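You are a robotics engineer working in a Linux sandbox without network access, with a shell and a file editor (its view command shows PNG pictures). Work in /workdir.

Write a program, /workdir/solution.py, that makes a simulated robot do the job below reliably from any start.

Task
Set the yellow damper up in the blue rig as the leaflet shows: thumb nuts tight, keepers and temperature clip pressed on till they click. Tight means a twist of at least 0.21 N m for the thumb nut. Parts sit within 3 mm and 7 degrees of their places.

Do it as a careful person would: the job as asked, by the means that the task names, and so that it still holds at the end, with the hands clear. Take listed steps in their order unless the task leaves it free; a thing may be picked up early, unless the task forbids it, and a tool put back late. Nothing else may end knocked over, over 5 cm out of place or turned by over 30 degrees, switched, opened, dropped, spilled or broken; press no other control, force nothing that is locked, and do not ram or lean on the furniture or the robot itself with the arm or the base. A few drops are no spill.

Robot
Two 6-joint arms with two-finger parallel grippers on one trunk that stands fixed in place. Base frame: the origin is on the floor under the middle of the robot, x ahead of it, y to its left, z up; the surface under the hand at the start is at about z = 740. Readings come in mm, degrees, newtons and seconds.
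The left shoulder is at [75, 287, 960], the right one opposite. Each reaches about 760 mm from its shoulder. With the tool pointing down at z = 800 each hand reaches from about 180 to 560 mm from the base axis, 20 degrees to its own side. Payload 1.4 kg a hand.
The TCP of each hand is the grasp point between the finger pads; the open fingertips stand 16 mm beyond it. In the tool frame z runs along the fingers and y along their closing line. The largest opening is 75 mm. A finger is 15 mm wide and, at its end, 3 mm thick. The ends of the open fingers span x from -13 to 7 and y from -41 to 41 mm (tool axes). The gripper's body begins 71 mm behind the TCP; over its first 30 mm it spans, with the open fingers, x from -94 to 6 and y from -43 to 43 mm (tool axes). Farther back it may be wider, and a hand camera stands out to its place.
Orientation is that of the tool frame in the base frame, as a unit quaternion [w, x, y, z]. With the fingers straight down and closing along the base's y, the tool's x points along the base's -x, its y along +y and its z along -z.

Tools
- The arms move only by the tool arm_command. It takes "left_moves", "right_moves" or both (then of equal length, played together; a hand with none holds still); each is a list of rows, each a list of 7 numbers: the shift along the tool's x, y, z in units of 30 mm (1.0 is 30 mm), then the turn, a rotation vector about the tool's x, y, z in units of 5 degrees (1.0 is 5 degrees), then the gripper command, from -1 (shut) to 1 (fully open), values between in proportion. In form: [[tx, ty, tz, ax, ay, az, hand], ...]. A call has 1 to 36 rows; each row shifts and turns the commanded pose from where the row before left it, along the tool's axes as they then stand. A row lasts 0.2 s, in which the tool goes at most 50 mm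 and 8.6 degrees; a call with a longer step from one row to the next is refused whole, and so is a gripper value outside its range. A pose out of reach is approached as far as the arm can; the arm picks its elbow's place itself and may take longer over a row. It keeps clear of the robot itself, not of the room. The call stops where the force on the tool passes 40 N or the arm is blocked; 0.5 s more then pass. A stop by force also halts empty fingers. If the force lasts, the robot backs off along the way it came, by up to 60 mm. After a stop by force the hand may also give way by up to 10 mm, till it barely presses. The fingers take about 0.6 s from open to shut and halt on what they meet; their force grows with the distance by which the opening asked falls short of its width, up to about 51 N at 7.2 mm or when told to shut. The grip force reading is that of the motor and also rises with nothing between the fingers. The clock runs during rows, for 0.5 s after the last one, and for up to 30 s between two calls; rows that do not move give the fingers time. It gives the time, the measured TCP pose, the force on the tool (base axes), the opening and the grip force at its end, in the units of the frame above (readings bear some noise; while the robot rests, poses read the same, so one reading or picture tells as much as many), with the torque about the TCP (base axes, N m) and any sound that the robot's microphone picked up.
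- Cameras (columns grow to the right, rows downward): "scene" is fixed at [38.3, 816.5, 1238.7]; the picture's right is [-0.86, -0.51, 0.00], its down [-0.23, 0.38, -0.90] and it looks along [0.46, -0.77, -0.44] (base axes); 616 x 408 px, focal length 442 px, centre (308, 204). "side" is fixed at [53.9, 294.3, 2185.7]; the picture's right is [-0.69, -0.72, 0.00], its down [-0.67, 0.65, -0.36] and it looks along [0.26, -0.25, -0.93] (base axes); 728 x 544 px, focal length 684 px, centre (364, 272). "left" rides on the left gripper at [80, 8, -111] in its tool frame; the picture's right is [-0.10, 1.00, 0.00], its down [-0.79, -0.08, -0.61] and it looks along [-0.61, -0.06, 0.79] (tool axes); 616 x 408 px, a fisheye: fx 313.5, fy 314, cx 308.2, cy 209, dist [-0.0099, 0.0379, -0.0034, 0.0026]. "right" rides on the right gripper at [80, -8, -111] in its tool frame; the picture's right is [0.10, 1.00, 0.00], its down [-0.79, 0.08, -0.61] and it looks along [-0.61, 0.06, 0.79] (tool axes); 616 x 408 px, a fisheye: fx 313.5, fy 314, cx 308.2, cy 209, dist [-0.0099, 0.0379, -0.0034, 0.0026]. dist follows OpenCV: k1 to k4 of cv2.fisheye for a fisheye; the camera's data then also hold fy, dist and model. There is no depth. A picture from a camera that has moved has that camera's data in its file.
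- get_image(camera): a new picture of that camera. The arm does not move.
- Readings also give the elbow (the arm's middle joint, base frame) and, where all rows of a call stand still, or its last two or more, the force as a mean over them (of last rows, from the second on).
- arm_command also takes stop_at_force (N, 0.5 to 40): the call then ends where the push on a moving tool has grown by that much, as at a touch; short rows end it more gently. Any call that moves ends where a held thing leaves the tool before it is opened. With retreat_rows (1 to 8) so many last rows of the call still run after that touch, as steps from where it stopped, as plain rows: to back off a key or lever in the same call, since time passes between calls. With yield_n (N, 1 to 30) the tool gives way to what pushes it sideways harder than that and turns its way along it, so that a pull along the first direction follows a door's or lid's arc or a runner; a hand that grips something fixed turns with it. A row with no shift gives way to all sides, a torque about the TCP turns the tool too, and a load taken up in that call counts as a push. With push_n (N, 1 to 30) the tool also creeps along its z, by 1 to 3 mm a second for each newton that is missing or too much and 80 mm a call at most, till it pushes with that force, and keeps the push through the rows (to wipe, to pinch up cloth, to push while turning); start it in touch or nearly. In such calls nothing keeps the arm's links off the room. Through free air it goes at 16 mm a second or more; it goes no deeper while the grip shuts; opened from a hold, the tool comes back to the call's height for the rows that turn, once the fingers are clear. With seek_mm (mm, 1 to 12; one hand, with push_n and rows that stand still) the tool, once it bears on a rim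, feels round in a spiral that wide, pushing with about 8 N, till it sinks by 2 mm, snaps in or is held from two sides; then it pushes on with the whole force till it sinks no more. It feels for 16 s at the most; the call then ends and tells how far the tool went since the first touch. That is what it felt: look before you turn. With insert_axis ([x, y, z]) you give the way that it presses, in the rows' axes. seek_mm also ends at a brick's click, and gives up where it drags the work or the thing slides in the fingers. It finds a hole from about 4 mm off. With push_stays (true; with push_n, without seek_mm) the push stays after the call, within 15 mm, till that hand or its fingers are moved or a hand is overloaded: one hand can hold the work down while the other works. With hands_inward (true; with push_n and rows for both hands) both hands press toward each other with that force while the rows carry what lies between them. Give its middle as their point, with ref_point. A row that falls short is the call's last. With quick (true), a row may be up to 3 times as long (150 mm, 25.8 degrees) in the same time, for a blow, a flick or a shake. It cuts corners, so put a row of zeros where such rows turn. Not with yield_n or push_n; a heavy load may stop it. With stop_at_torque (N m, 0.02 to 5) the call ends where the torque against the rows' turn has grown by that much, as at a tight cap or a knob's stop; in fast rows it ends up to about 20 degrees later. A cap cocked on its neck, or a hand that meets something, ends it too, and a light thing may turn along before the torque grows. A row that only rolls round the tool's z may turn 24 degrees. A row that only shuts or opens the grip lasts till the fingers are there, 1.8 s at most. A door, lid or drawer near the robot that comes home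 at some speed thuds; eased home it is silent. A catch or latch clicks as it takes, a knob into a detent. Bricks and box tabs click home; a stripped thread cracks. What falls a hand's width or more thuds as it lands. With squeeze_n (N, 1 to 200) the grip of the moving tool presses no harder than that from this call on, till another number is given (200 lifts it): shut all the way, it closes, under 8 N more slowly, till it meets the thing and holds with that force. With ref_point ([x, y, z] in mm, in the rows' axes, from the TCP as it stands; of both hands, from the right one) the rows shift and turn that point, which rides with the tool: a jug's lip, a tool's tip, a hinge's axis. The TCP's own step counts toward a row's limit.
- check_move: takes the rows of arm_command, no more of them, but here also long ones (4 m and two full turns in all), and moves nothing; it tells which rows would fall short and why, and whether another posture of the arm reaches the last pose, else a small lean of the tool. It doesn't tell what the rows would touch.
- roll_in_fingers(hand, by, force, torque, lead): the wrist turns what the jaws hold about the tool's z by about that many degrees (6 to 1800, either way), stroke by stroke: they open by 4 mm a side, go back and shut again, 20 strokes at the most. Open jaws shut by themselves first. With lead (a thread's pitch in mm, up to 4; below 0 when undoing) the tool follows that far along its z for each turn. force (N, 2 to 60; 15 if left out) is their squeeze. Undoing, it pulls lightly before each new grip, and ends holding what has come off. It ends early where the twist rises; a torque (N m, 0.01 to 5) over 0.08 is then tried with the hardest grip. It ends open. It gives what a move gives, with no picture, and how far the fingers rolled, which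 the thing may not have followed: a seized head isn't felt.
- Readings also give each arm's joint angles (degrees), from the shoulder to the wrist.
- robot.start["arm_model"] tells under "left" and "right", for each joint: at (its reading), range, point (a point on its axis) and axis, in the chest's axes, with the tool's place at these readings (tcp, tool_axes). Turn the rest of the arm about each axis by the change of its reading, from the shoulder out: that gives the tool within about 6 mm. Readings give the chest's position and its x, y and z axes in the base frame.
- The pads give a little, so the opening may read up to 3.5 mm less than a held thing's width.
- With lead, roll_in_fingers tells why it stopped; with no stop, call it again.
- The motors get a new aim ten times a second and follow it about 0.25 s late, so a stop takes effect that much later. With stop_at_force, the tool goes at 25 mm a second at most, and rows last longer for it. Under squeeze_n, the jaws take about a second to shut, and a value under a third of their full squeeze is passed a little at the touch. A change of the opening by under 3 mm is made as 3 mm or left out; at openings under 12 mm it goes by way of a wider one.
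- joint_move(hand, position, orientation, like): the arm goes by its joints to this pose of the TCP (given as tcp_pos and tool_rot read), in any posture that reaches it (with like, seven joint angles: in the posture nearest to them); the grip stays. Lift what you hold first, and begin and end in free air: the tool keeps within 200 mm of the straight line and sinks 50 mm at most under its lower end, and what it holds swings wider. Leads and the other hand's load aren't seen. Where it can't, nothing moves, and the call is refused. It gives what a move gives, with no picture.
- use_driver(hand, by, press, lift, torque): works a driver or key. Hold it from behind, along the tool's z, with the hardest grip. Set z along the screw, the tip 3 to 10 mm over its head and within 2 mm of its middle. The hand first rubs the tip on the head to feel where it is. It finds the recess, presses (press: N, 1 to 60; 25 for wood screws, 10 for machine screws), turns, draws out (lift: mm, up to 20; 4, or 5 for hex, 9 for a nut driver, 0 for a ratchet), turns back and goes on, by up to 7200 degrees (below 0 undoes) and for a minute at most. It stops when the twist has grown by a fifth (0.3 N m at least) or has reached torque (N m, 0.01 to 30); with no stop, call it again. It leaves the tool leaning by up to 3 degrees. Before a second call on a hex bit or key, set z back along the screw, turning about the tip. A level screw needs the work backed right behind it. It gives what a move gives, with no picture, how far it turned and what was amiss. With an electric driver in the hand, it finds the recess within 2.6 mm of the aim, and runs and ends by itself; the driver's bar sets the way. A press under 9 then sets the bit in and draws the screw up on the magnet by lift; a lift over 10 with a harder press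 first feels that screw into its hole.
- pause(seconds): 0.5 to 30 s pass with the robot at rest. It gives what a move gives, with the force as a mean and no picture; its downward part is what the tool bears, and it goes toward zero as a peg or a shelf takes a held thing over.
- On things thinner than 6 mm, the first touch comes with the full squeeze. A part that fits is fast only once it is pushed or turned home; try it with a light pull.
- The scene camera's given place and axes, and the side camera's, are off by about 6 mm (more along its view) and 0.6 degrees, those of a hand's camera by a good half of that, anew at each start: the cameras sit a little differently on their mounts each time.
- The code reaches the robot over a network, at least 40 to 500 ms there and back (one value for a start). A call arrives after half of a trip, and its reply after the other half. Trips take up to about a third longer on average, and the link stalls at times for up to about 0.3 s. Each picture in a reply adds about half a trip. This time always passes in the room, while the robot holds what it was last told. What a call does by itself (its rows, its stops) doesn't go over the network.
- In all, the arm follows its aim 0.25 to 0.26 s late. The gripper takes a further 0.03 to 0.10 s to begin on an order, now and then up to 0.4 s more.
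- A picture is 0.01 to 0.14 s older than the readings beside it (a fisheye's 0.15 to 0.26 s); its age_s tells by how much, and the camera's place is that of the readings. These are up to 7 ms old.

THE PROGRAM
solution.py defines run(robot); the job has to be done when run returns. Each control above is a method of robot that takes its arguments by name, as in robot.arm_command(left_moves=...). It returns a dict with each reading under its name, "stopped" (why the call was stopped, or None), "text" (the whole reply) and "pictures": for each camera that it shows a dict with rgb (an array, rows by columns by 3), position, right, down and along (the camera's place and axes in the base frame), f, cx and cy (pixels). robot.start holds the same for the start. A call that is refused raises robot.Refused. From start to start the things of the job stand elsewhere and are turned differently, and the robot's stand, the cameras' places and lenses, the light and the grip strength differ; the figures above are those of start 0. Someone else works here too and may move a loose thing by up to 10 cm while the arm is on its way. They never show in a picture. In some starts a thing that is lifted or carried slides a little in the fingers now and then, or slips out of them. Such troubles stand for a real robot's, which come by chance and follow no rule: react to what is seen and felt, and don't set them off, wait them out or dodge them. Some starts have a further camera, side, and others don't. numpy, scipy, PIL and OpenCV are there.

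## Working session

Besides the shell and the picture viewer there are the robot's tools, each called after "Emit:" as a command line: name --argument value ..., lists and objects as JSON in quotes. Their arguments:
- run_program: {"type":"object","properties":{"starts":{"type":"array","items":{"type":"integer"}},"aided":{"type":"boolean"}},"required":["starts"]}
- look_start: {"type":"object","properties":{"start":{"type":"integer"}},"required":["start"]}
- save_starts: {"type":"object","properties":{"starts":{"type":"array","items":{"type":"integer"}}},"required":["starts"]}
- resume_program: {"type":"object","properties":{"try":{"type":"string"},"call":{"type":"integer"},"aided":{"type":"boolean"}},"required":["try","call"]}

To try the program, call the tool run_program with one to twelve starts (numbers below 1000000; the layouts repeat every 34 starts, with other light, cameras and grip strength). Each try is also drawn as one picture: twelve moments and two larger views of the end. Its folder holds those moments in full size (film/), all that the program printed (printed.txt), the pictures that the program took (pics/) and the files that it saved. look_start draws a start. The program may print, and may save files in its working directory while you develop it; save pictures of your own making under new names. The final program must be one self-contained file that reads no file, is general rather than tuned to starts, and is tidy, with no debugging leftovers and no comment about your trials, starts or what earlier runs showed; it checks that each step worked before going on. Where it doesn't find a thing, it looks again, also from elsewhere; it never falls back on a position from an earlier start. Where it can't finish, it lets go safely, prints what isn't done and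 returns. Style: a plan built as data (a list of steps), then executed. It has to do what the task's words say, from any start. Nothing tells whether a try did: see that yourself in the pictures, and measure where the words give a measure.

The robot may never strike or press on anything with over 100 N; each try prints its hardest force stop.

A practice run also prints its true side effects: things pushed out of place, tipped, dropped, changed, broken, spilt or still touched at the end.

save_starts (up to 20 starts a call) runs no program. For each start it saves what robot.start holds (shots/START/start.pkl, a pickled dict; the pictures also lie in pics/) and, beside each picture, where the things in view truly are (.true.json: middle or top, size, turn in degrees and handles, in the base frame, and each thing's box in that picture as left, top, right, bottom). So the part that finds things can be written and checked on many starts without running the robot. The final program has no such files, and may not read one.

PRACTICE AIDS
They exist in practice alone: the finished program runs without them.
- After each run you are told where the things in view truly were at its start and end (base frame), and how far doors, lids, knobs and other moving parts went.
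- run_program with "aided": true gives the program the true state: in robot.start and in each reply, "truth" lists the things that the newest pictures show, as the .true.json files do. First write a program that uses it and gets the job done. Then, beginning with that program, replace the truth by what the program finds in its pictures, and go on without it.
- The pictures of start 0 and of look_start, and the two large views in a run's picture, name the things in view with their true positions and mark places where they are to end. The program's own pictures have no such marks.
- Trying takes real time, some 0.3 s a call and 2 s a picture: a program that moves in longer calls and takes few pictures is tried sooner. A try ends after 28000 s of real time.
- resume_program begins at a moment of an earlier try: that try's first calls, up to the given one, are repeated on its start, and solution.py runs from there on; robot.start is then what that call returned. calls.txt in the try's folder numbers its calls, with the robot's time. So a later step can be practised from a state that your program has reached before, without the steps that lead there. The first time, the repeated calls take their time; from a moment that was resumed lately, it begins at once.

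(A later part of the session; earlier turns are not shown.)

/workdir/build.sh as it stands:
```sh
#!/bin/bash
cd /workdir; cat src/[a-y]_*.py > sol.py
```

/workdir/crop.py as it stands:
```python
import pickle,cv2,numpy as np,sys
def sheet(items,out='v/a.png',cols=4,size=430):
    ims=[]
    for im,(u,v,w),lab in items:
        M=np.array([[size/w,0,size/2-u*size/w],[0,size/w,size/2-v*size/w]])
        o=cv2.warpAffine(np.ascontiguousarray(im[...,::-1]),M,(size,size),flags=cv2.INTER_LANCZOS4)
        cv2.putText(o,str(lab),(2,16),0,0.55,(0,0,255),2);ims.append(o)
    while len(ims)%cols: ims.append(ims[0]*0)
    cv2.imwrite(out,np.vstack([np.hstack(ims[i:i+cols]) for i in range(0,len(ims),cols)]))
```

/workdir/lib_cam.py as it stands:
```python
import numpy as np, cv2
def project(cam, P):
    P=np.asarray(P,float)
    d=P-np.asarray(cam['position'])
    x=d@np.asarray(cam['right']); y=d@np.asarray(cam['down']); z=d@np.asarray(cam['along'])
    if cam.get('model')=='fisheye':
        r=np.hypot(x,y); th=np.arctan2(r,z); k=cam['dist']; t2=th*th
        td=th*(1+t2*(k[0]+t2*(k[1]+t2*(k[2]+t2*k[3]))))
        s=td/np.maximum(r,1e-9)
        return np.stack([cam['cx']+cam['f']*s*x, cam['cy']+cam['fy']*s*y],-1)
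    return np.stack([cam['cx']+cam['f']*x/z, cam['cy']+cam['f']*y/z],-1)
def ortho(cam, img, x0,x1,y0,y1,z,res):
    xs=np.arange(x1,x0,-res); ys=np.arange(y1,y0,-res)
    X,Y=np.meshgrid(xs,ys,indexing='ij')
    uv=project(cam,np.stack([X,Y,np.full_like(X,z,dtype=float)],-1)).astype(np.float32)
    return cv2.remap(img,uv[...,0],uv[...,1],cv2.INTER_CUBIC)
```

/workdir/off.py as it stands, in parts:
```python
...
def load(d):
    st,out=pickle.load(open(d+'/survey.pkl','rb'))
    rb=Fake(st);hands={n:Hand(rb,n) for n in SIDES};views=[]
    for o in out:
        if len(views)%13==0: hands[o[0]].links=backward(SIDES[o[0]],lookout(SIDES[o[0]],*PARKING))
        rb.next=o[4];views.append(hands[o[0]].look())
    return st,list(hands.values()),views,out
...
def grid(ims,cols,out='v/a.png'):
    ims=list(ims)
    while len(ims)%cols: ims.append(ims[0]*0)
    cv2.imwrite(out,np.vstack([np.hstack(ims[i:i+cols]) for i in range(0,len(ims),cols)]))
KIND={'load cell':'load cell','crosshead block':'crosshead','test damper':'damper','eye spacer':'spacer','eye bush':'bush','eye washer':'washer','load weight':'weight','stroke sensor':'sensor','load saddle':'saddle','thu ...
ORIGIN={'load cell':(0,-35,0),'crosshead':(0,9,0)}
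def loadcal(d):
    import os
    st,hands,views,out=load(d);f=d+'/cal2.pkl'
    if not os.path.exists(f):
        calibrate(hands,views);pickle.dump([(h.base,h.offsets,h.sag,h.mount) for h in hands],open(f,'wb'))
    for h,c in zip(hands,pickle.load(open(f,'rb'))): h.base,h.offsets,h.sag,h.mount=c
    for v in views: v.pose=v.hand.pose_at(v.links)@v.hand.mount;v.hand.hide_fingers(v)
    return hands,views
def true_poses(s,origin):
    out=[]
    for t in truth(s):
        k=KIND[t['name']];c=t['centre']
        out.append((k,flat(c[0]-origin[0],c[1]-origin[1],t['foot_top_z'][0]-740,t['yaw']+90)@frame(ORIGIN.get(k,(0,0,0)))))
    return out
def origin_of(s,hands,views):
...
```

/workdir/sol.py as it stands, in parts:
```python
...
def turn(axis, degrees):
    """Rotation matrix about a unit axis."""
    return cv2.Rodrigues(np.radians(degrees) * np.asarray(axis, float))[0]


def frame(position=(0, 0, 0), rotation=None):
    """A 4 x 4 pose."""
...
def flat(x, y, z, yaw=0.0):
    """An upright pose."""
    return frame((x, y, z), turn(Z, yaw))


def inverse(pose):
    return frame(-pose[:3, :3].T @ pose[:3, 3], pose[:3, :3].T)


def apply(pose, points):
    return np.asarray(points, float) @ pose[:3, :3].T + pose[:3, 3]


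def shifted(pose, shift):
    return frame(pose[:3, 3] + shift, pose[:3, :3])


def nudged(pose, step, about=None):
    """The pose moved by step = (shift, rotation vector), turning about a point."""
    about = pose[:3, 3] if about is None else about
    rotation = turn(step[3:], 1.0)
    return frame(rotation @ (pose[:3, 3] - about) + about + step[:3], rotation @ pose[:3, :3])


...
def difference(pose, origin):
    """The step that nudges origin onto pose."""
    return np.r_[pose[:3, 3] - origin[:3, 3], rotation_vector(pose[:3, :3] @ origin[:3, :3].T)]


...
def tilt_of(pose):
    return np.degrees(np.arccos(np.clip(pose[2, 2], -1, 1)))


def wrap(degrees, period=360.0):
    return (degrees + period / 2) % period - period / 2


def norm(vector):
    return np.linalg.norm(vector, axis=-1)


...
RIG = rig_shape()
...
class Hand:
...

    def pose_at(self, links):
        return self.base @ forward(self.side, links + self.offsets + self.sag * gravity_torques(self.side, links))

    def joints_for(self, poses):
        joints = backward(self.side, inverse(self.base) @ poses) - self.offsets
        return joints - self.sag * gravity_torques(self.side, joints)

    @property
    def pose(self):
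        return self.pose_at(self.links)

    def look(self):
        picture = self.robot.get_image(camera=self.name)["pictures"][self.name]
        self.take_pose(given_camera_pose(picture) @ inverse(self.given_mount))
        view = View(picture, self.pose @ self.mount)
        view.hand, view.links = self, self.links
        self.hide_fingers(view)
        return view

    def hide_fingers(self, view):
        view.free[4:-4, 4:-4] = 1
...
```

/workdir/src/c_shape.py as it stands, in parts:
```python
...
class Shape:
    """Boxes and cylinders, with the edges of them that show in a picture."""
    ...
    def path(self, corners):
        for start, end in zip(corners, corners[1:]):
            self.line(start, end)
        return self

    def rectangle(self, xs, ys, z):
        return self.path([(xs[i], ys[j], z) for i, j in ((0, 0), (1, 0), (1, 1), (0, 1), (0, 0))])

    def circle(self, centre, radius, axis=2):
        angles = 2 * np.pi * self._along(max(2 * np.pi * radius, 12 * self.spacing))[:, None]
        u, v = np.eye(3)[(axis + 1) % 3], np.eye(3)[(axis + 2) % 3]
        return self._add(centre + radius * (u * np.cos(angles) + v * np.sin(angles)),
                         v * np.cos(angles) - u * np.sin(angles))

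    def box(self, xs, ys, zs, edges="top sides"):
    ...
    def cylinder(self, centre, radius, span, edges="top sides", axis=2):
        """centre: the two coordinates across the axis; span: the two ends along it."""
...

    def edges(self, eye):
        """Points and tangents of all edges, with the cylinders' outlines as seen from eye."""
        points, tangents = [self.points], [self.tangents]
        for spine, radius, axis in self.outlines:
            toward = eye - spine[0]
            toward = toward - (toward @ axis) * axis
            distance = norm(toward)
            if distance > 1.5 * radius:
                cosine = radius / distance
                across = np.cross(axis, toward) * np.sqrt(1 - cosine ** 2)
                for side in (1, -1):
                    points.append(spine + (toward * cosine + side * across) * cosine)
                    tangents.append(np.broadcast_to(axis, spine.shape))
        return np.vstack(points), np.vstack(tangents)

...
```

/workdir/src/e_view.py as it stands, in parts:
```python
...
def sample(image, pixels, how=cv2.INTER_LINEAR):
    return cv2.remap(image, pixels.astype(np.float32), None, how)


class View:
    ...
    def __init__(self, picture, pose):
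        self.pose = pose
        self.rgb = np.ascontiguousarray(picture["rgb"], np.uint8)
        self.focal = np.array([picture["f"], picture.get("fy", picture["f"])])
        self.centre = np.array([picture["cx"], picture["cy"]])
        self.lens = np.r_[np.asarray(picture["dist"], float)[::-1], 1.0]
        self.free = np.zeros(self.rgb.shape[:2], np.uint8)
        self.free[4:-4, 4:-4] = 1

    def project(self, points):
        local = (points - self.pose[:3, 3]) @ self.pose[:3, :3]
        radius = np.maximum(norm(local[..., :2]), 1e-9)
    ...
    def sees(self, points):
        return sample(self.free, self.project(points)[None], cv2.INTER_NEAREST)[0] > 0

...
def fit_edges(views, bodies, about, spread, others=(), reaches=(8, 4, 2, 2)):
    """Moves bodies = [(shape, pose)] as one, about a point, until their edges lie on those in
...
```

View /workdir/v/a.png

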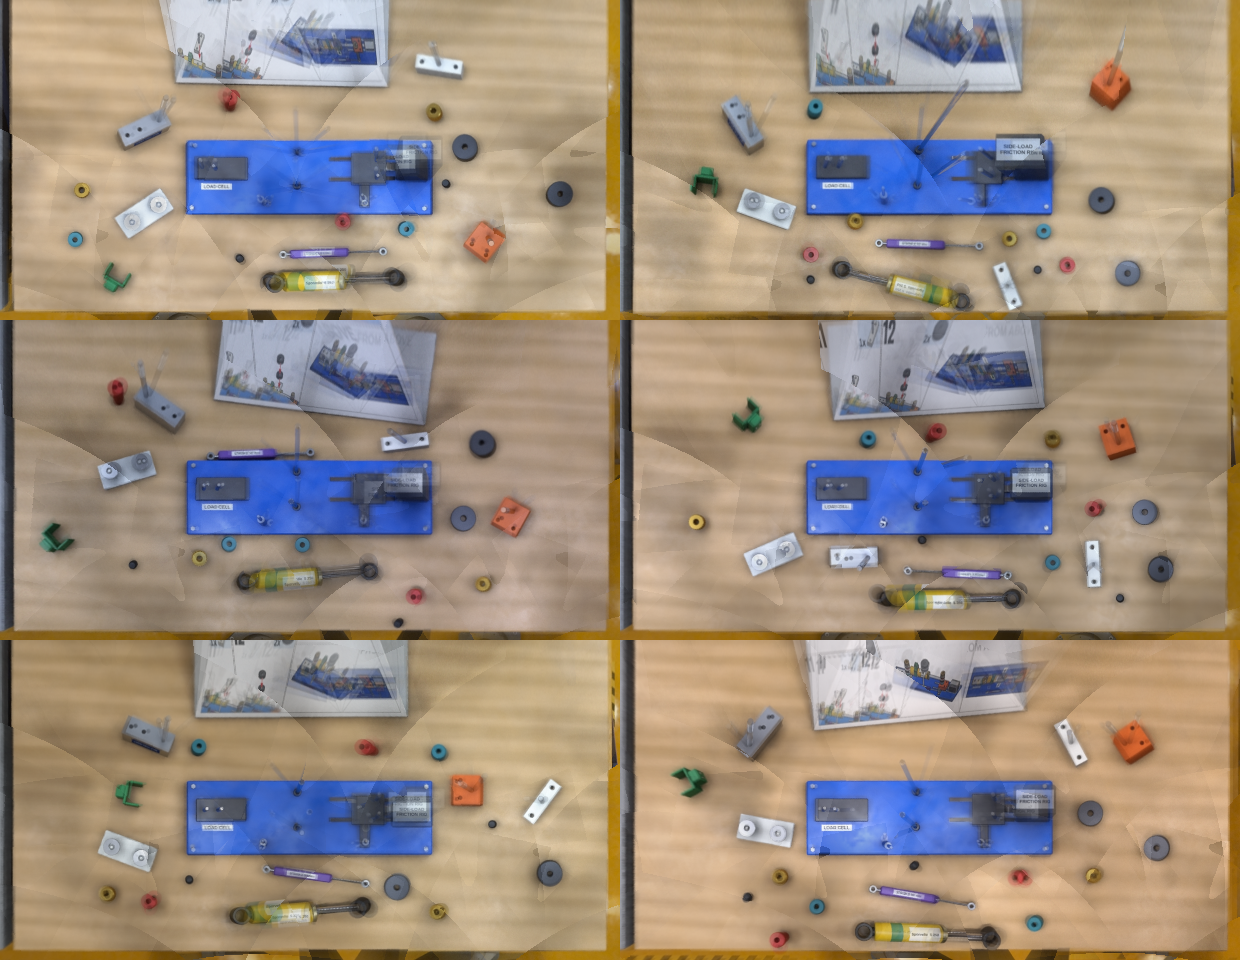

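```bash
cd /workdir && cat > cu.py <<'E'
import pickle,cv2,numpy as np,sys
from lib_cam import *
L=pickle.load(open('runs/006_start0/log.pkl','rb'))
from crop import sheet
it=[]
for i,P,w in [(33,(430,310,752),330),(34,(430,310,752),330),(35,(430,310,752),330),(36,(430,310,752),330),(37,(474,434,748),170),(39,(474,434,748),170),(40,(339,119,747),150),(42,(339,119,747),150),(30,(378,448,746),170)]:
    u=project(L[i],np.array(P,float));it.append((L[i]['rgb'],(*u,w),i))
sheet(it,cols=3,size=440)
E
python cu.py
```

```text
(no output)
```

View /workdir/v/a.png

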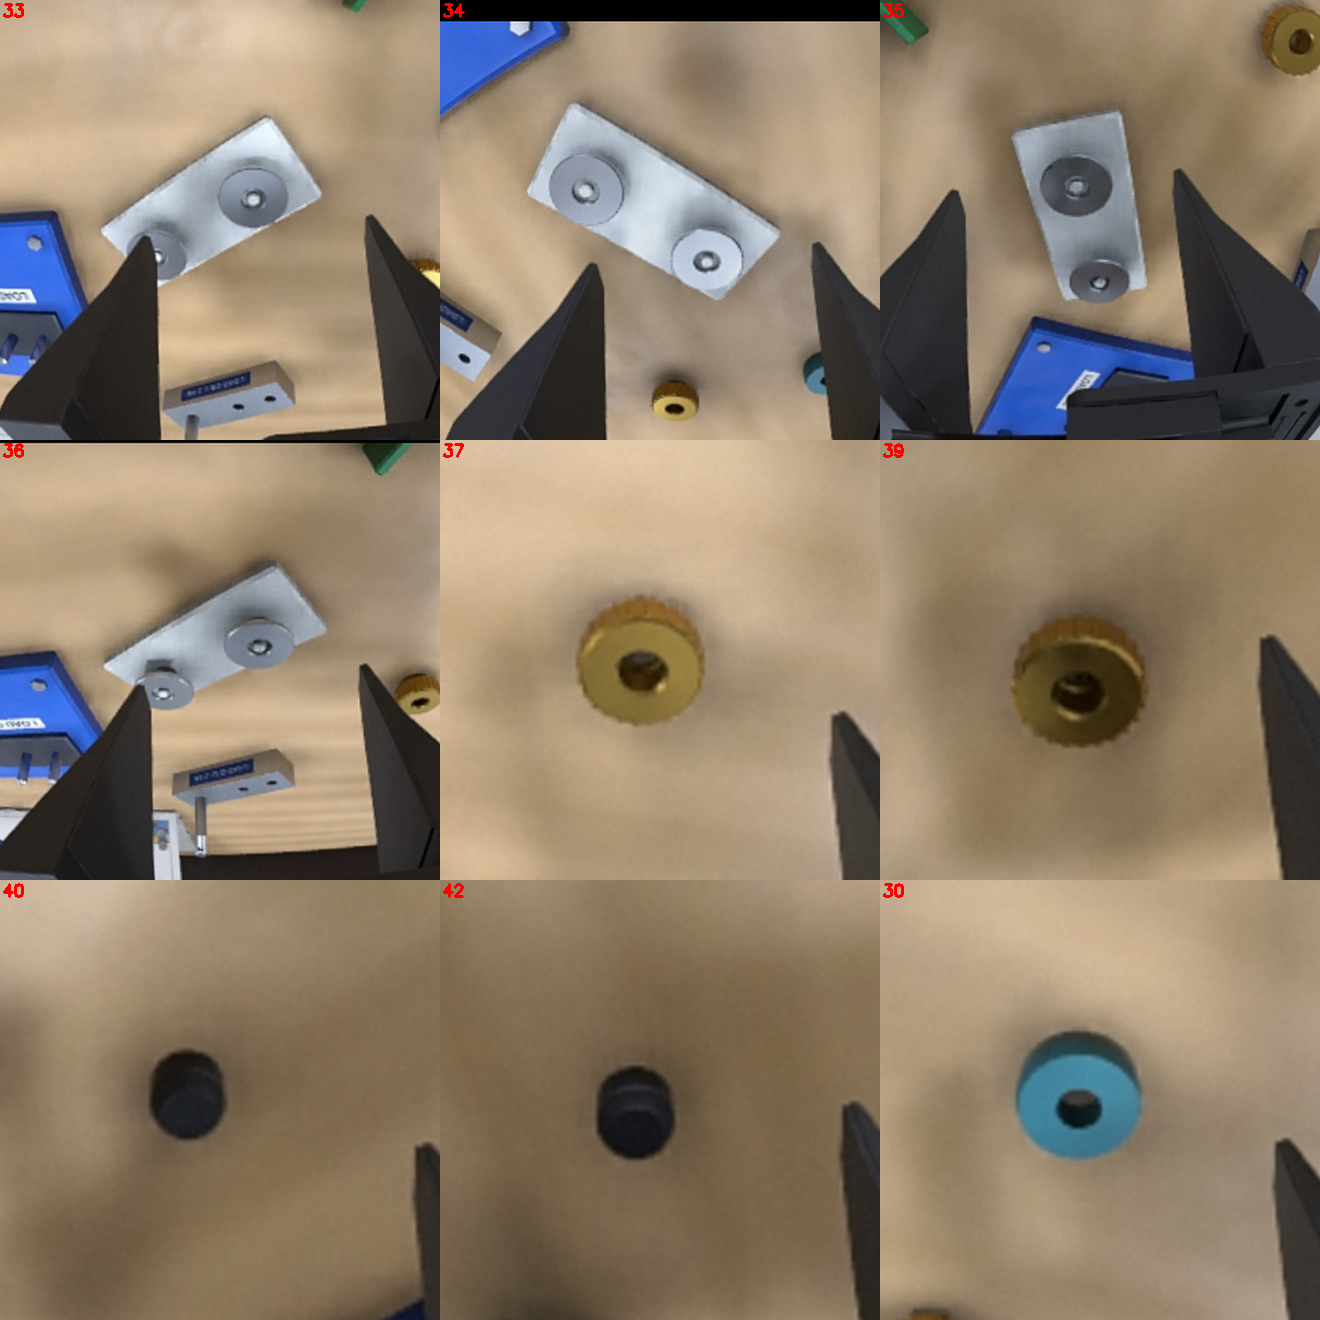

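```bash
cd /workdir
cat > src/d_parts.py <<'E'
# ---------------------------------------------------------------- the parts (z = 0 at the bottom)

def ring(radius, bore, height):
    shape = Shape(1.2).cylinder((0, 0), radius, (0.5, height - 0.4), "top foot sides")
    return shape.circle((0, 0, height), bore)


def block(xs, ys, height, holes, pin_top):
    """A block with dowel holes and an upright pin at the origin."""
    shape = Shape(1.5).box(xs, ys, (0.5, height - 0.3), "top foot sides")
    for hole in holes:
        shape.circle((*hole, height), 3.9)
    return shape.cylinder((0, 0), 4.7, (height, pin_top - 1.2), "top sides")


def bush_shape():
    shape = Shape(1.2).cylinder((0, 0), 14.4, (23, 26.6), "top foot").circle((0, 0, 27), 4.8)
    return shape.cylinder((0, 0), 10, (0.5, 23), "foot sides")


def keeper_shape():
    return Shape(1.0).cylinder((0, 0), 7.8, (0.5, 12), "foot sides").cylinder((0, 0), 6.4, (12, 14.7), "top")


def damper_shape():
    shape = Shape(1.5)
    for y in (-125, 125):
        shape.cylinder((0, y), 16.8, (8.5, 27.5), "top foot sides").circle((0, y, 28), 11.3)
    shape.spacing = 2.5
    shape.cylinder((0, 18), 18, (-17, 105), "top foot sides", 1).cylinder((0, 18), 5.3, (-108, -17), "sides", 1)
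    return shape.circle((0, 54, 18), 18, 1).circle((0, 75, 18), 18, 1)


def sensor_shape():
    shape = Shape(1.2)
    for y in (-100, 100):
        shape.cylinder((0, y), 7.6, (4, 11.6), "top").circle((0, y, 12), 3.6)
    shape.spacing = 2.0
    shape.box((-7.8, 7.8), (-21, 84), (0.5, 15.5), "top foot sides").rectangle((-4.9, 4.9), (0, 60), 16)
    return shape.cylinder((0, 8), 2.5, (-92, -21), "", 1)


def clip_shape():
    shape = Shape(1.5).box((-22, 22), (-8, 8), (30, 34), "top foot sides")
    for xs in ((-22, -18.5), (18.5, 22)):
        shape.box(xs, (-8, 8), (0, 30), "foot sides")
    return shape.box((-12, 12), (-8, 8), (34, 50), "top sides")


def stand_shape():
    shape = Shape(2.0).box((-22, 22), (-52, 52), (0.5, 3), "top")
    for y in (-30, 30):
        shape.cylinder((0, y), 8, (3, 19), "").cylinder((0, y), 3.5, (19, 26), "")
    return shape


def leaflet_shape():
    """The leaflet's board, as if it stood upright along y."""
    shape = Shape(4.0).box((0, 4), (-210, 210), (0, 300), "")
    return shape.path([(0, -210, 150), (0, -210, 0), (0, 210, 0), (0, 210, 150)])


UPRIGHT = frame()


@dataclass(eq=False)
class Kind:
    name: str
    shape: Shape
    colours: tuple           # its colours, as the pictures are sorted into them
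    symmetry: int = 1        # how many times it repeats in a turn about its z
    rests: tuple = (UPRIGHT,)  # the poses in which it can lie on the table


ROUND = 24
LEAFLET = Kind("leaflet", leaflet_shape(), ("grey",), rests=(frame((0, 0, 2), turn(Y, 29)),))
STAND = Kind("washer stand", stand_shape(), ("grey",), 2)
LOAD_CELL = Kind("load cell", block((-18, 18), (-16, 82), 22, [(0, 42), (0, 68)], 71), ("grey",))
CROSSHEAD = Kind("crosshead", block((-28, 28), (-41.6, 17.2), 21, [(-17, -27.6), (17, -27.6)], 71), ("red",))
SPACER = Kind("spacer", ring(14.2, 4.9, 12), ("teal",), ROUND)
DAMPER = Kind("damper", damper_shape(), ("yellow", "green", "grey"))
BUSH = Kind("bush", bush_shape(), ("red",), ROUND)
WASHER = Kind("washer", ring(15.8, 5.5, 3), ("grey",), ROUND)
NUT = Kind("thumb nut", ring(14.6, 5.3, 16), ("yellow",), ROUND)
SENSOR = Kind("sensor", sensor_shape(), ("purple", "grey"))
KEEPER = Kind("keeper", keeper_shape(), ("grey",), ROUND)
CLIP = Kind("temperature clip", clip_shape(), ("green",), 2, (frame((0, 25, 8), turn(X, 90)), UPRIGHT))
SADDLE = Kind("saddle", block((-46, 46), (-13, 13), 11.5, [(-34, 0), (34, 0)], 45), ("grey",), 2)
WEIGHT = Kind("weight", ring(24.8, 5.4, 14), ("grey",), ROUND)


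@dataclass(eq=False)
class Thing:
    kind: Kind
    pose: np.ndarray

    @property
    def body(self):
        return self.kind.shape, self.pose

    def distance(self, points):
        return self.kind.shape.distance(apply(inverse(self.pose), points))


E
cat > src/h_find.py <<'E'
# ---------------------------------------------------------------- finding things on the table

# Redness and yellowness of each colour, and their spreads, with the wood scaled to WOOD.
WOOD = np.array([200, 170, 135], np.float32)
COLOURS = {"wood": (0.18, 0.29, 0.07, 0.075), "grey": (-0.01, -0.07, 0.08, 0.10),
           "teal": (-0.40, -0.32, 0.13, 0.13), "red": (0.78, 0.52, 0.2, 0.2),
           "yellow": (0.18, 0.62, 0.10, 0.16), "purple": (0.17, -0.55, 0.12, 0.15),
           "green": (-0.55, 0.18, 0.22, 0.2), "blue": (-0.45, -0.95, 0.2, 0.22)}
TOP = np.array([[-285.0, 260.0], [-580.0, 580.0]])  # the part of the table where things can be
CELL = 2.0


def cells(area, z, cell=CELL):
    return np.stack(np.meshgrid(np.arange(*area[0], cell), np.arange(*area[1], cell), z, indexing="ij"), -1)[:, :, 0]


def wood_colour(views):
    points = cells(TOP - ((0, 120), (0, 0)), 0.0, 20).reshape(-1, 3)
    points = points[RIG.distance(points) > 20]
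    near = [points[view.sees(points) & (norm(points - view.pose[:3, 3]) < 450)] for view in views]
    return np.median(np.vstack([sample(view.rgb, view.project(own)[None])[0]
                                for view, own in zip(views, near) if len(own)]), 0).astype(np.float32)


def sort_colours(view):
    """For each pixel the index of its colour."""
    if view.labels is None:
        red, green, blue = cv2.split(cv2.GaussianBlur(view.rgb, (0, 0), 0.7) * (WOOD / view.hand.wood))
        light = (red + green + blue) / 3 + 4
        redness, yellowness = (red - green) / light, ((red + green) / 2 - blue) / light
        view.labels = np.argmin([((redness - r) / dr) ** 2 + ((yellowness - y) / dy) ** 2 + np.float32(2 * np.log(dr * dy))
                                 for r, y, dr, dy in COLOURS.values()], 0).astype(np.uint8)
    return view.labels


class ColourMap:
    """The share of each colour that the views show at the cells of one level over the table."""

    def __init__(self, views, area, z):
        self.points = cells(area, z)
        votes = np.zeros((len(COLOURS),) + self.points.shape[:2], np.float32)
        rows, columns = np.indices(votes.shape[1:])
        for view in views:
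            pixels, toward = view.project(self.points), view.pose[:3, 3] - self.points
            weight = (300 ** 2 * toward[..., 2] / norm(toward) ** 3) ** 2 * sample(view.free, pixels, cv2.INTER_NEAREST)
            votes[sample(sort_colours(view), pixels, cv2.INTER_NEAREST), rows, columns] += weight
        self.shares = dict(zip(COLOURS, votes / (votes.sum(0) + 1e-3)))
        self.open = np.ones(votes.shape[1:], np.float32)

    def blank(self, shape, pose, margin):
        """Rules out the cells on and about a body that is known."""
        near = norm(self.points[..., :2] - pose[:2, 3]) < shape.reach + margin
        local = apply(inverse(pose), self.points[near])
        gaps = np.min([shape.distance(local + lift * pose[2, :3]) for lift in (-8, 0, 8)], 0)
        self.open[near] *= gaps > margin

    def matches(self, kind, rest, count):
        """The likeliest poses of a kind, as (score, pose), the best first."""
        share = sum(self.shares[colour] for colour in kind.colours) * self.open
        half = CELL * np.ceil((kind.shape.reach + norm(rest[:2, 3])) / CELL + 5)
        local = cells([(-half, half + 1)] * 2, self.points[0, 0, 2]) @ rest[:3, :3] + inverse(rest)[:3, 3]
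        gaps = kind.shape.distance(local)
        core, halo = gaps < 0, (gaps > 2) & (gaps < 9)
        template = (core / core.sum() - halo / halo.sum()).astype(np.float32)
        period = 360 / kind.symmetry if rest is UPRIGHT else 360
        yaws = [0.0] if rest is UPRIGHT and kind.symmetry == ROUND else np.arange(0, period, min(15, 500 / half))
        best, best_yaw = np.full(share.shape, -1.0), np.zeros(share.shape)
        for yaw in yaws:
            turned = cv2.warpAffine(template, cv2.getRotationMatrix2D((half / CELL,) * 2, yaw, 1), template.shape)
            score = cv2.filter2D(share, -1, turned, borderType=cv2.BORDER_CONSTANT)
            best_yaw[score > best] = yaw
            best = np.maximum(best, score)
        peaks = np.argwhere((best == ndimage.maximum_filter(best, 9)) & (best > 0.25))
        peaks = sorted(map(tuple, peaks), key=lambda peak: -best[peak])[:count]
        return [(best[peak], flat(*self.points[peak][:2], 0, best_yaw[peak]) @ rest) for peak in peaks]


def closest_views(views, thing, count=4):
    points = apply(thing.pose, thing.kind.shape.points[::4])
    merits = [view.sees(points).mean() / np.mean(norm(points - view.pose[:3, 3])) for view in views]
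    return [views[index] for index in np.argsort(merits)[::-1][:count] if merits[index] > 0]


def settle(views, thing, others=(), reaches=(8, 4, 2, 2), spread=6.0):
    """Fits a thing that lies on a level top to the views; returns the fit."""
    spin = 0 if thing.kind.symmetry == ROUND and tilt_of(thing.pose) % 180 < 1 else 60 * spread / thing.kind.shape.reach
    fit = fit_edges(views, [thing.body], thing.pose[:3, 3], (spread, spread, 0, 0, 0, spin), others, reaches)
    thing.pose = nudged(thing.pose, fit.step)
    return fit


E
python - <<'E'
s=open('/workdir/src/e_view.py').read()
s=s.replace("        self.free[4:-4, 4:-4] = 1\n\n    def project","        self.free[4:-4, 4:-4] = 1\n        self.hand = self.links = self.labels = None\n\n    def project")
open('/workdir/src/e_view.py','w').write(s)
s=open('/workdir/src/c_shape.py').read()
s=s.replace("    def edges(self, eye):",'''    @property
    def reach(self):
        """How far the shape goes from its origin."""
        return norm(self.points).max()

    def edges(self, eye):''')
open('/workdir/src/c_shape.py','w').write(s)
E
./build.sh; cat > d1.py <<'E'
from off import *
pal=np.array([[135,170,200],[128,128,128],[160,140,30],[40,40,230],[0,230,255],[200,50,150],[40,180,40],[230,80,30]],float)
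ims=[]
for d in sorted(glob.glob('runs/008*')):
    s=int(d.split('start')[1]);hands,views=loadcal(d)
    for h in hands: h.wood=wood_colour([v for v in views if v.hand is h])
    t=time.time();m=ColourMap(views,TOP,8.0);print(time.time()-t)
    ims.append(np.einsum('kij,kc->ijc',np.array(list(m.shares.values())),pal).astype(np.uint8)[::-1,::-1])
grid(ims,2)
E
OMP_NUM_THREADS=1 python d1.py
```

```text
0.6601707935333252
0.6798985004425049
0.6619062423706055
0.6515121459960938
0.7084829807281494
0.7339217662811279
```

View /workdir/v/a.png

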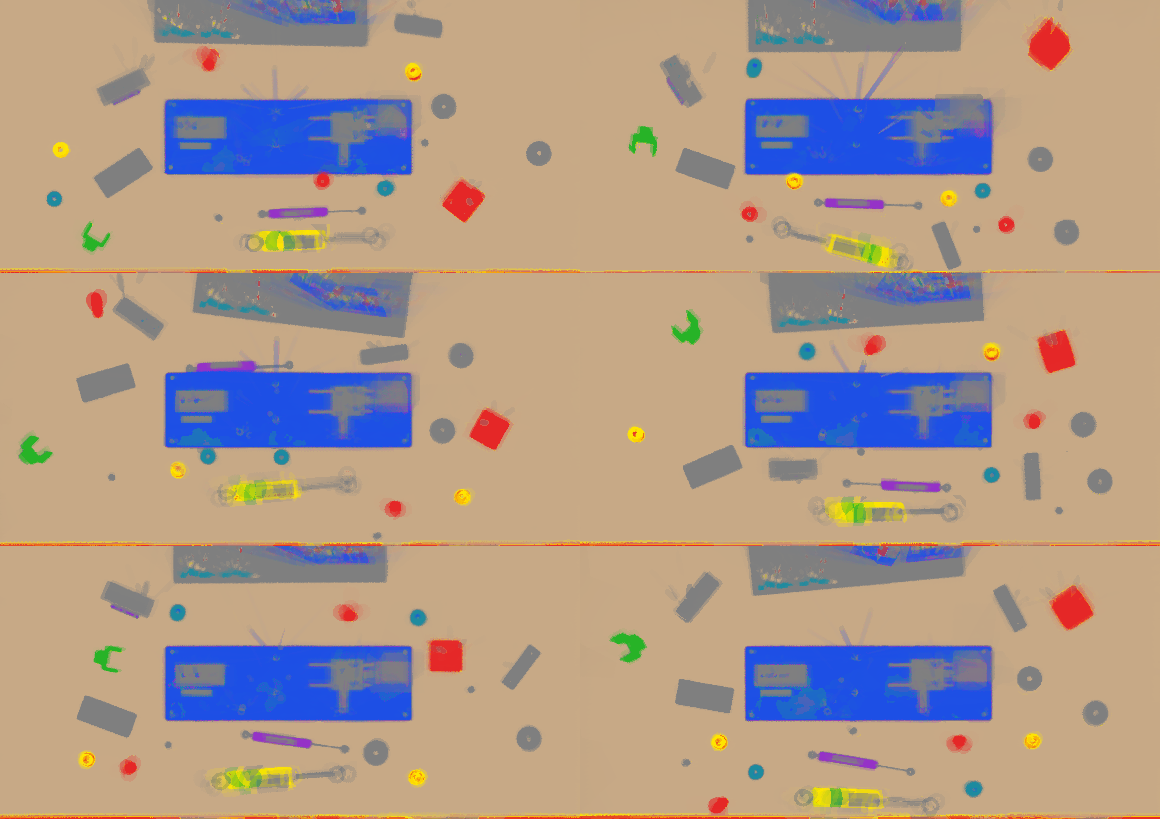

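```bash
cd /workdir && python - <<'E'
s=open('src/d_parts.py').read()
a=s.index('def leaflet_shape');b=s.index('UPRIGHT = ')
s=s[:a]+'''def leaflet_shape():
    """The leaflet, which leans back from its foot at x = 0."""
    shape, lean = Shape(4.0), 0.554
    for z in range(0, 280, 20):
        shape.box((lean * z, lean * z + 40), (-210, 210), (z, z + 20), "")
    return shape.path([(100 * lean, -210, 100), (0, -210, 2), (0, 210, 2), (100 * lean, 210, 100)])


'''+s[b:]
s=s.replace('''    colours: tuple           # its colours, as the pictures are sorted into them
    symmetry: int = 1        # how many times it repeats in a turn about its z
    rests: tuple = (UPRIGHT,)  # the poses in which it can lie on the table
''','''    colours: tuple             # its colours, as the pictures are sorted into them
    level: float               # the height at which its outline is sought
    symmetry: int = 1          # how many times it repeats in a turn about its z
    rests: tuple = (UPRIGHT,)  # the poses in which it can lie on the table
''')
a=s.index('LEAFLET = ');b=s.index('@dataclass(eq=False)\nclass Thing')
s=s[:a]+'''LEAFLET = Kind("leaflet", leaflet_shape(), ("grey", "teal", "blue"), 2)
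STAND = Kind("washer stand", stand_shape(), ("grey",), 2, 2)
LOAD_CELL = Kind("load cell", block((-18, 18), (-16, 82), 22, [(0, 42), (0, 68)], 71), ("grey", "purple"), 8)
CROSSHEAD = Kind("crosshead", block((-28, 28), (-41.6, 17.2), 21, [(-17, -27.6), (17, -27.6)], 71), ("red",), 8)
SPACER = Kind("spacer", ring(14.2, 4.9, 12), ("teal",), 8, ROUND)
DAMPER = Kind("damper", damper_shape(), ("yellow", "green", "grey"), 18)
BUSH = Kind("bush", bush_shape(), ("red",), 18, ROUND)
WASHER = Kind("washer", ring(15.8, 5.5, 3), ("grey",), 2, ROUND)
NUT = Kind("thumb nut", ring(14.6, 5.3, 16), ("yellow",), 8, ROUND)
SENSOR = Kind("sensor", sensor_shape(), ("purple", "grey"), 8)
KEEPER = Kind("keeper", keeper_shape(), ("grey",), 8, ROUND)
CLIP = Kind("temperature clip", clip_shape(), ("green",), 8, 2, (frame((0, 25, 8), turn(X, 90)), UPRIGHT))
SADDLE = Kind("saddle", block((-46, 46), (-13, 13), 11.5, [(-34, 0), (34, 0)], 45), ("grey",), 8, 2)
WEIGHT = Kind("weight", ring(24.8, 5.4, 14), ("grey",), 8, ROUND)


'''+s[b:]
open('src/d_parts.py','w').write(s)
E
./build.sh; cat > d2.py <<'E'
from off import *
ORDER=[(LEAFLET,1),(DAMPER,1),(STAND,1),(SENSOR,1),(LOAD_CELL,1),(SADDLE,1),(CROSSHEAD,1),(WEIGHT,2),(CLIP,1),(NUT,2),(SPACER,2),(BUSH,2),(KEEPER,2)]
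NAME={'thumb nut':'nut'}
out={}
for d in sorted(glob.glob('runs/008*')):
    s=int(d.split('start')[1]);hands,views=loadcal(d);T=true_poses(s,origin_of(s,0,0))
    for h in hands: h.wood=wood_colour([v for v in views if v.hand is h])
    t=time.time();maps={z:ColourMap(views,TOP,z) for z in (2,8,18)};things=[]
    for m in maps.values(): m.blank(RIG,frame(),0)
    print('start',s)
    for kind,n in ORDER:
        C=[]
        for rest in kind.rests:
            for sc,p in maps[kind.level].matches(kind,rest,n+2):
                flips=[p]+([flat(*apply(p,kind.shape.points.mean(0)*(2,2,0)))@frame((0,0,0),turn(Z,180)@p[:3,:3])] if kind in(LOAD_CELL,CROSSHEAD) else [])
                th=Thing(kind,p);f=settle(closest_views(views,th),th,[(RIG,frame())]+[x.body for x in things]);C.append((sc*f.support,sc,f.support,th))
        C.sort(key=lambda c:-c[0]);txt=''
        for i,(_,sc,su,th) in enumerate(C):
            tr=[difference(th.pose,p) for k,p in T if k==NAME.get(kind.name,kind.name)]
            e=min(tr,key=lambda e:norm(e[:2])) if tr else difference(th.pose,frame())
            txt+=' | %.2f %.2f'%(sc,su)+(' (%.1f %.1f %.0f)'%(e[0],e[1],e[5] if kind.symmetry<3 else 0) if i<n else '')
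            if i<n:
                things.append(th)
                for m in maps.values(): m.blank(*th.body,3)
        print('  %-16s'%kind.name,txt)
    print(time.time()-t);out[s]=[(x.kind.name,x.pose) for x in things]
pickle.dump(out,open('v/found.pkl','wb'))
E
OMP_NUM_THREADS=1 python d2.py
```

```text
start 0
  leaflet           | 0.52 0.78 (177.2 57.6 -1) | 0.52 0.14 | 0.47 0.14
  damper            | 0.73 0.65 (0.2 -0.1 0) | 0.58 0.24 | 0.53 0.02
  washer stand      | 0.78 0.35 (226.6 -251.9 171) | 0.75 0.28 | 0.75 0.20
  sensor            | 0.70 0.71 (1.2 0.1 -0) | 0.61 0.53 | 0.61 0.41
  load cell         | 0.76 0.25 (145.3 -45.0 154) | 0.76 0.17 | 0.76 0.00
  saddle            | 0.51 0.18 (-297.0 578.7 -138) | 0.51 0.18 | 0.52 0.00
  crosshead         | 0.73 0.66 (2.3 -1.9 0) | 0.73 0.29 | 0.73 0.28
  weight            | 0.94 0.70 (-0.8 -0.1 0) | 0.92 0.69 (0.4 -0.5 0) | 0.56 0.19 | 0.61 0.00
  temperature clip  | 0.84 0.43 (-193.7 376.4 -91) | 0.80 0.22 | 0.61 0.13 | 0.61 0.12 | 0.40 0.16 | 0.42 0.10
  thumb nut         | 0.85 0.53 (1.6 0.7 0) | 0.69 0.55 (0.9 -0.7 0)
  spacer            | 0.86 0.81 (0.1 0.2 0) | 0.83 0.83 (0.6 0.4 0)
  bush              | 0.64 0.65 (0.6 -0.3 0) | 0.47 0.67 (0.9 0.9 0) | 0.53 0.22 | 0.45 0.10
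  keeper            | 0.84 0.79 (0.5 0.6 0) | 0.84 0.68 (150.5 -411.9 0) | 0.74 0.19 | 0.68 0.16
9.873351097106934
start 12
  leaflet           | 0.56 0.74 (166.0 29.6 0) | 0.51 0.25 | 0.56 0.12
  damper            | 0.67 0.63 (-0.2 0.2 0) | 0.52 0.18 | 0.59 0.04
  washer stand      | 0.72 0.49 (234.3 189.4 1) | 0.79 0.39 | 0.76 0.33
  sensor            | 0.82 0.62 (-0.1 0.8 0) | 0.65 0.43 | 0.66 0.37
  load cell         | 0.70 0.53 (0.2 2.4 -1) | 0.86 0.10 | 0.86 0.09
  saddle            | 0.87 0.44 (-0.0 0.3 180) | 0.51 0.20 | 0.50 0.19
  crosshead         | 0.53 0.41 (15.6 4.1 -91) | 0.51 0.42 | 0.52 0.37
  weight            | 0.93 0.65 (0.5 -0.4 0) | 0.92 0.63 (0.0 0.4 0) | 0.56 0.19 | 0.56 0.18
  temperature clip  | 0.72 0.50 (-49.8 453.9 64) | 0.71 0.24 | 0.59 0.14 | 0.59 0.14 | 0.51 0.13 | 0.41 0.07
  thumb nut         | 0.71 0.54 (-0.3 1.0 0) | 0.76 0.34 (0.1 0.7 0)
  spacer            | 0.77 0.84 (0.1 0.7 0) | 0.86 0.72 (0.2 -0.3 0)
  bush              | 0.63 0.59 (-0.3 0.7 0) | 0.52 0.62 (0.1 0.9 0) | 0.55 0.15 | 0.56 0.11
  keeper            | 0.84 0.74 (-0.0 -0.2 0) | 0.86 0.67 (19.4 -454.1 0) | 0.60 0.05 | 0.60 0.00
10.080804824829102
start 19
  leaflet           | 0.54 0.59 (161.5 -16.7 -7) | 0.52 0.20 | 0.54 0.16
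  damper            | 0.69 0.61 (0.3 0.0 -0) | 0.53 0.20 | 0.56 0.01
  washer stand      | 0.78 0.33 (177.5 301.1 145) | 0.70 0.31 | 0.74 0.23
  sensor            | 0.76 0.64 (-0.6 0.6 0) | 0.57 0.45 | 0.57 0.42
  load cell         | 0.78 0.28 (63.5 -227.0 -147) | 0.84 0.15 | 0.84 0.13
  saddle            | 0.79 0.67 (0.3 0.2 -180) | 0.53 0.05 | 0.53 0.04
  crosshead         | 0.76 0.37 (-18.7 9.6 180) | 0.76 0.26 | 0.76 0.26
  weight            | 0.93 0.60 (-0.3 -0.4 0) | 0.91 0.60 (0.7 -0.1 0) | 0.56 0.19 | 0.56 0.00
  temperature clip  | 0.62 0.50 (-80.9 490.6 -103) | 0.64 0.20 | 0.56 0.16 | 0.45 0.20 | 0.55 0.15 | 0.46 0.15
  thumb nut         | 0.72 0.46 (0.1 -0.0 0) | 0.62 0.52 (-0.3 0.6 0)
  spacer            | 0.83 0.76 (0.0 0.1 0) | 0.84 0.75 (0.3 0.0 0)
  bush              | 0.60 0.69 (0.1 1.1 0) | 0.63 0.61 (-0.3 0.7 0) | 0.55 0.69 | 0.46 0.13
  keeper            | 0.86 0.74 (-0.5 0.3 0) | 0.81 0.74 (-117.6 -530.6 0) | 0.54 0.23 | 0.58 0.00
9.671047687530518
start 22
  leaflet           | 0.55 0.74 (158.5 -17.6 4) | 0.48 0.18 | 0.55 0.13
  damper            | 0.71 0.62 (-0.2 -0.6 -0) | 0.56 0.21 | 0.46 0.11
  washer stand      | 0.79 0.25 (-129.8 315.1 23) | 0.71 0.26 | 0.64 0.21
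  sensor            | 0.70 0.65 (-0.1 0.3 0) | 0.60 0.46 | 0.59 0.42
  load cell         | 0.82 0.50 (0.1 2.2 1) | 0.87 0.12 | 0.86 0.12
  saddle            | 0.82 0.63 (1.2 0.4 0) | 0.48 0.20 | 0.48 0.17
  crosshead         | 0.69 0.55 (20.7 6.1 -180) | 0.73 0.41 | 0.73 0.39
  weight            | 0.94 0.77 (0.1 -0.0 0) | 0.93 0.73 (0.8 0.1 0) | 0.52 0.22 | 0.38 0.14
  temperature clip  | 0.63 0.46 (163.9 381.1 -36) | 0.48 0.21 | 0.57 0.16 | 0.59 0.13 | 0.51 0.16 | 0.57 0.12
  thumb nut         | 0.82 0.50 (0.2 1.1 0) | 0.60 0.56 (0.5 -0.3 0)
  spacer            | 0.83 0.83 (0.3 0.7 0) | 0.86 0.79 (0.5 0.3 0)
  bush              | 0.62 0.66 (0.8 0.4 0) | 0.52 0.58 (0.4 0.6 0) | 0.52 0.14 | 0.54 0.08
  keeper            | 0.87 0.81 (-116.1 -396.0 0) | 0.88 0.69 (0.2 0.2 0) | 0.45 0.16 | 0.46 0.00
9.523129224777222
start 27
  leaflet           | 0.55 0.64 (191.9 18.2 0) | 0.55 0.25 | 0.48 0.25
  damper            | 0.72 0.65 (0.8 0.6 -0) | 0.56 0.20 | 0.45 0.11
  washer stand      | 0.76 0.34 (159.7 322.6 158) | 0.74 0.22 | 0.67 0.20
  sensor            | 0.72 0.65 (0.9 0.4 -0) | 0.62 0.46 | 0.60 0.40
  load cell         | 0.64 0.26 (121.1 -142.4 20) | 0.85 0.17 | 0.85 0.14
  saddle            | 0.91 0.59 (1.2 -0.6 -180) | 0.51 0.22 | 0.82 0.00
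  crosshead         | 0.74 0.44 (0.6 21.2 -180) | 0.74 0.34 | 0.74 0.33
  weight            | 0.88 0.72 (0.2 -0.1 0) | 0.91 0.64 (-0.1 -0.3 0) | 0.56 0.21 | 0.55 0.21
  temperature clip  | 0.85 0.42 (29.3 336.1 122) | 0.80 0.22 | 0.64 0.16 | 0.63 0.14 | 0.43 0.14 | 0.39 0.11
  thumb nut         | 0.71 0.51 (-0.1 0.9 0) | 0.68 0.47 (0.3 0.1 0)
  spacer            | 0.87 0.82 (0.2 0.5 0) | 0.84 0.77 (1.3 0.1 0)
  bush              | 0.64 0.63 (0.3 -0.1 0) | 0.52 0.58 (1.1 -0.0 0) | 0.59 0.10 | 0.52 0.08
  keeper            | 0.81 0.81 (111.2 -605.4 0) | 0.77 0.68 (0.5 0.4 0) | 0.54 0.15 | 0.57 0.00
9.468597173690796
start 3
  leaflet           | 0.53 0.65 (184.9 23.5 5) | 0.53 0.31 | 0.50 0.08
  damper            | 0.66 0.61 (-0.0 0.5 0) | 0.63 0.03 | 0.62 0.00
  washer stand      | 0.81 0.40 (235.1 187.5 5) | 0.82 0.29 | 0.74 0.20
  sensor            | 0.78 0.64 (0.1 -0.2 -0) | 0.63 0.45 | 0.63 0.37
  load cell         | 0.84 0.13 (-14.1 -662.5 67) | 0.85 0.13 | 0.85 0.00
  saddle            | 0.50 0.19 (-186.6 605.1 52) | 0.50 0.17 | 0.54 0.00
  crosshead         | 0.62 0.63 (-2.3 2.7 -0) | 0.62 0.43 | 0.59 0.33
  weight            | 0.90 0.71 (0.5 -0.0 0) | 0.91 0.67 (-0.2 0.2 0) | 0.58 0.14 | 0.60 0.00
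  temperature clip  | 0.56 0.51 (47.5 501.3 22) | 0.54 0.19 | 0.55 0.17 | 0.58 0.16 | 0.43 0.17 | 0.50 0.14
  thumb nut         | 0.75 0.49 (-0.4 0.3 0) | 0.71 0.49 (0.3 0.0 0)
  spacer            | 0.89 0.77 (-0.2 0.2 0) | 0.85 0.78 (0.0 -0.1 0)
  bush              | 0.58 0.65 (0.2 0.3 0) | 0.59 0.61 (-0.5 0.7 0) | 0.59 0.61 | 0.53 0.21
  keeper            | 0.85 0.79 (-0.4 0.9 0) | 0.81 0.82 (62.7 -332.5 0) | 0.78 0.20 | 0.63 0.18
9.649374961853027
```

```bash
cd /workdir && python - <<'E'
s=open('src/h_find.py').read()
a=s.index('    def matches');b=s.index('def closest_views')
s=s[:a]+'''    def matches(self, kind, rest, count):
        """The likeliest poses of a kind, as (score, pose), the best first."""
        share = sum(self.shares[colour] for colour in kind.colours) * self.open
        corners = apply(rest, kind.shape.points)[:, :2]
        centred = shifted(rest, -np.r_[corners.min(0) + corners.max(0), 0] / 2)
        half = CELL * np.ceil(norm(np.ptp(corners, axis=0)) / 2 / CELL + 5)
        gaps = kind.shape.distance(apply(inverse(centred), cells([(-half, half + 1)] * 2, self.points[0, 0, 2])))
        core, halo = gaps < 0, (gaps > 2) & (gaps < 9)
        template = (core / core.sum() - halo / halo.sum()).astype(np.float32)
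        period = 360 / kind.symmetry if rest is UPRIGHT else 360
        yaws = np.linspace(0, period, int(period / min(15, 500 / half)), endpoint=False)
        scores = np.array([cv2.filter2D(share, -1, cv2.warpAffine(
            template, cv2.getRotationMatrix2D((half / CELL,) * 2, yaw, 1), template.shape),
            borderType=cv2.BORDER_CONSTANT) for yaw in yaws])
        found = []
        while len(found) < count and scores.max() > 0.25:
            index, row, column = np.unravel_index(scores.argmax(), scores.shape)
            found.append((scores.max(), flat(*self.points[row, column, :2], 0, yaws[index]) @ centred))
            alike = np.abs(wrap(yaws - yaws[index], period)) < 45
            scores[alike, max(row - 8, 0):row + 9, max(column - 8, 0):column + 9] = 0
        return found


'''+s[b:]
open('src/h_find.py','w').write(s)
s=open('d2.py').read()
s=s.replace("n+2):","n+(4 if kind is CROSSHEAD else 2)):").replace("for m in maps.values(): m.blank(*th.body,3)","for m in maps.values(): m.blank(Shape().box((0,300),(-225,225),(0,30)) if kind is LEAFLET else kind.shape,th.pose,3)")
s=s.replace("    print(time.time()-t);","    ").replace("print('  %-16s'%kind.name,txt)","\n        if kind in (STAND,LOAD_CELL,SADDLE,CROSSHEAD,CLIP,KEEPER): print('  %-16s'%kind.name,txt)")
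open('d2.py','w').write(s)
E
sed -i "s/'load cell':(0,-35,0),'crosshead':(0,9,0)/'load cell':(0,-33,0),'crosshead':(0,12.2,0)/" off.py
./build.sh; OMP_NUM_THREADS=1 python d2.py
```

```text
start 0
  washer stand      | 0.77 0.35 (226.6 -251.9 171) | 0.76 0.29 | 0.76 0.21
  load cell         | 0.70 0.53 (0.0 2.1 1) | 0.70 0.41 | 0.51 0.18
  saddle            | 0.50 0.18 (-297.0 578.7 -138) | 0.50 0.18 | 0.48 0.14
  crosshead         | 0.72 0.66 (-0.2 0.1 0) | 0.72 0.46 | 0.72 0.29 | 0.74 0.28 | 0.55 0.11
  temperature clip  | 0.82 0.43 (-193.7 376.4 -91) | 0.78 0.22 | 0.46 0.17 | 0.61 0.13 | 0.61 0.12 | 0.42 0.17
  keeper            | 0.84 0.79 (0.5 0.6 0) | 0.84 0.68 (150.5 -411.9 0) | 0.74 0.19 | 0.68 0.16
start 12
  washer stand      | 0.77 0.39 (-76.5 331.8 160) | 0.76 0.33 | 0.67 0.15
  load cell         | 0.65 0.29 (68.2 45.5 179) | 0.84 0.11 | 0.84 0.10
  saddle            | 0.87 0.44 (-0.0 0.3 180) | 0.62 0.24 | 0.61 0.21
  crosshead         | 0.51 0.58 (0.2 0.1 -0) | 0.52 0.41 | 0.51 0.42 | 0.52 0.37 | 0.47 0.38
  temperature clip  | 0.70 0.50 (-49.8 454.0 64) | 0.71 0.24 | 0.49 0.24 | 0.59 0.14 | 0.58 0.14 | 0.52 0.14
  keeper            | 0.84 0.74 (-0.0 -0.2 0) | 0.86 0.67 (19.4 -454.1 0) | 0.53 0.30 | 0.60 0.02
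start 19
  washer stand      | 0.79 0.32 (177.5 301.1 145) | 0.70 0.31 | 0.74 0.23
  load cell         | 0.83 0.15 (-85.4 -481.7 46) | 0.83 0.13 | 0.60 0.12
  saddle            | 0.51 0.23 (-61.1 546.0 -170) | 0.50 0.19 | 0.52 0.16
  crosshead         | 0.76 0.51 (-0.1 -0.5 0) | 0.76 0.37 | 0.76 0.26 | 0.74 0.26 | 0.55 0.09
  temperature clip  | 0.62 0.50 (-80.9 490.7 -103) | 0.69 0.20 | 0.56 0.17 | 0.44 0.19 | 0.55 0.15 | 0.47 0.15
  keeper            | 0.86 0.74 (-0.5 0.3 0) | 0.81 0.74 (-117.6 -530.6 0) | 0.72 0.24 | 0.74 0.22
start 22
  washer stand      | 0.79 0.25 (-129.8 315.1 23) | 0.71 0.26 | 0.64 0.21
  load cell         | 0.80 0.50 (0.1 0.2 1) | 0.85 0.12 | 0.85 0.10
  saddle            | 0.82 0.63 (1.2 0.4 0) | 0.56 0.32 | 0.56 0.32
  crosshead         | 0.69 0.76 (0.4 -0.3 0) | 0.68 0.55 | 0.74 0.41 | 0.73 0.39 | 0.63 0.23
  temperature clip  | 0.63 0.46 (163.9 381.1 -36) | 0.48 0.21 | 0.57 0.16 | 0.63 0.13 | 0.49 0.16 | 0.56 0.12
  keeper            | 0.87 0.81 (-116.1 -396.0 0) | 0.88 0.69 (0.2 0.2 0) | 0.26 0.10 | 0.25 0.09
start 27
  washer stand      | 0.76 0.34 (159.7 322.6 158) | 0.73 0.22 | 0.67 0.18
  load cell         | 0.83 0.17 (-142.9 -727.7 -105) | 0.83 0.14 | 0.57 0.10
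  saddle            | 0.51 0.23 (-111.2 824.2 107) | 0.50 0.22 | 0.51 0.21
  crosshead         | 0.72 0.65 (0.6 0.0 1) | 0.74 0.44 | 0.74 0.34 | 0.74 0.33 | 0.56 0.13
  temperature clip  | 0.82 0.41 (29.3 336.1 122) | 0.77 0.21 | 0.63 0.16 | 0.54 0.17 | 0.63 0.13 | 0.50 0.14
  keeper            | 0.81 0.81 (111.2 -605.4 0) | 0.77 0.68 (0.5 0.4 0) | 0.78 0.15 | 0.62 0.18
start 3
  washer stand      | 0.81 0.29 (163.6 350.7 51) | 0.72 0.21 | 0.68 0.14
  load cell         | 0.83 0.13 (-15.7 -661.2 67) | 0.83 0.13 | 0.58 0.08
  saddle            | 0.51 0.20 (-183.9 619.4 51) | 0.52 0.17 | 0.51 0.17
  crosshead         | 0.62 0.63 (-0.5 0.0 -0) | 0.62 0.43 | 0.58 0.36 | 0.59 0.33 | 0.52 0.10
  temperature clip  | 0.55 0.51 (47.6 501.4 22) | 0.57 0.18 | 0.55 0.17 | 0.58 0.16 | 0.43 0.21 | 0.47 0.15
  keeper            | 0.85 0.79 (-0.4 0.9 0) | 0.81 0.82 (62.7 -332.5 0) | 0.76 0.18 | 0.63 0.17
```

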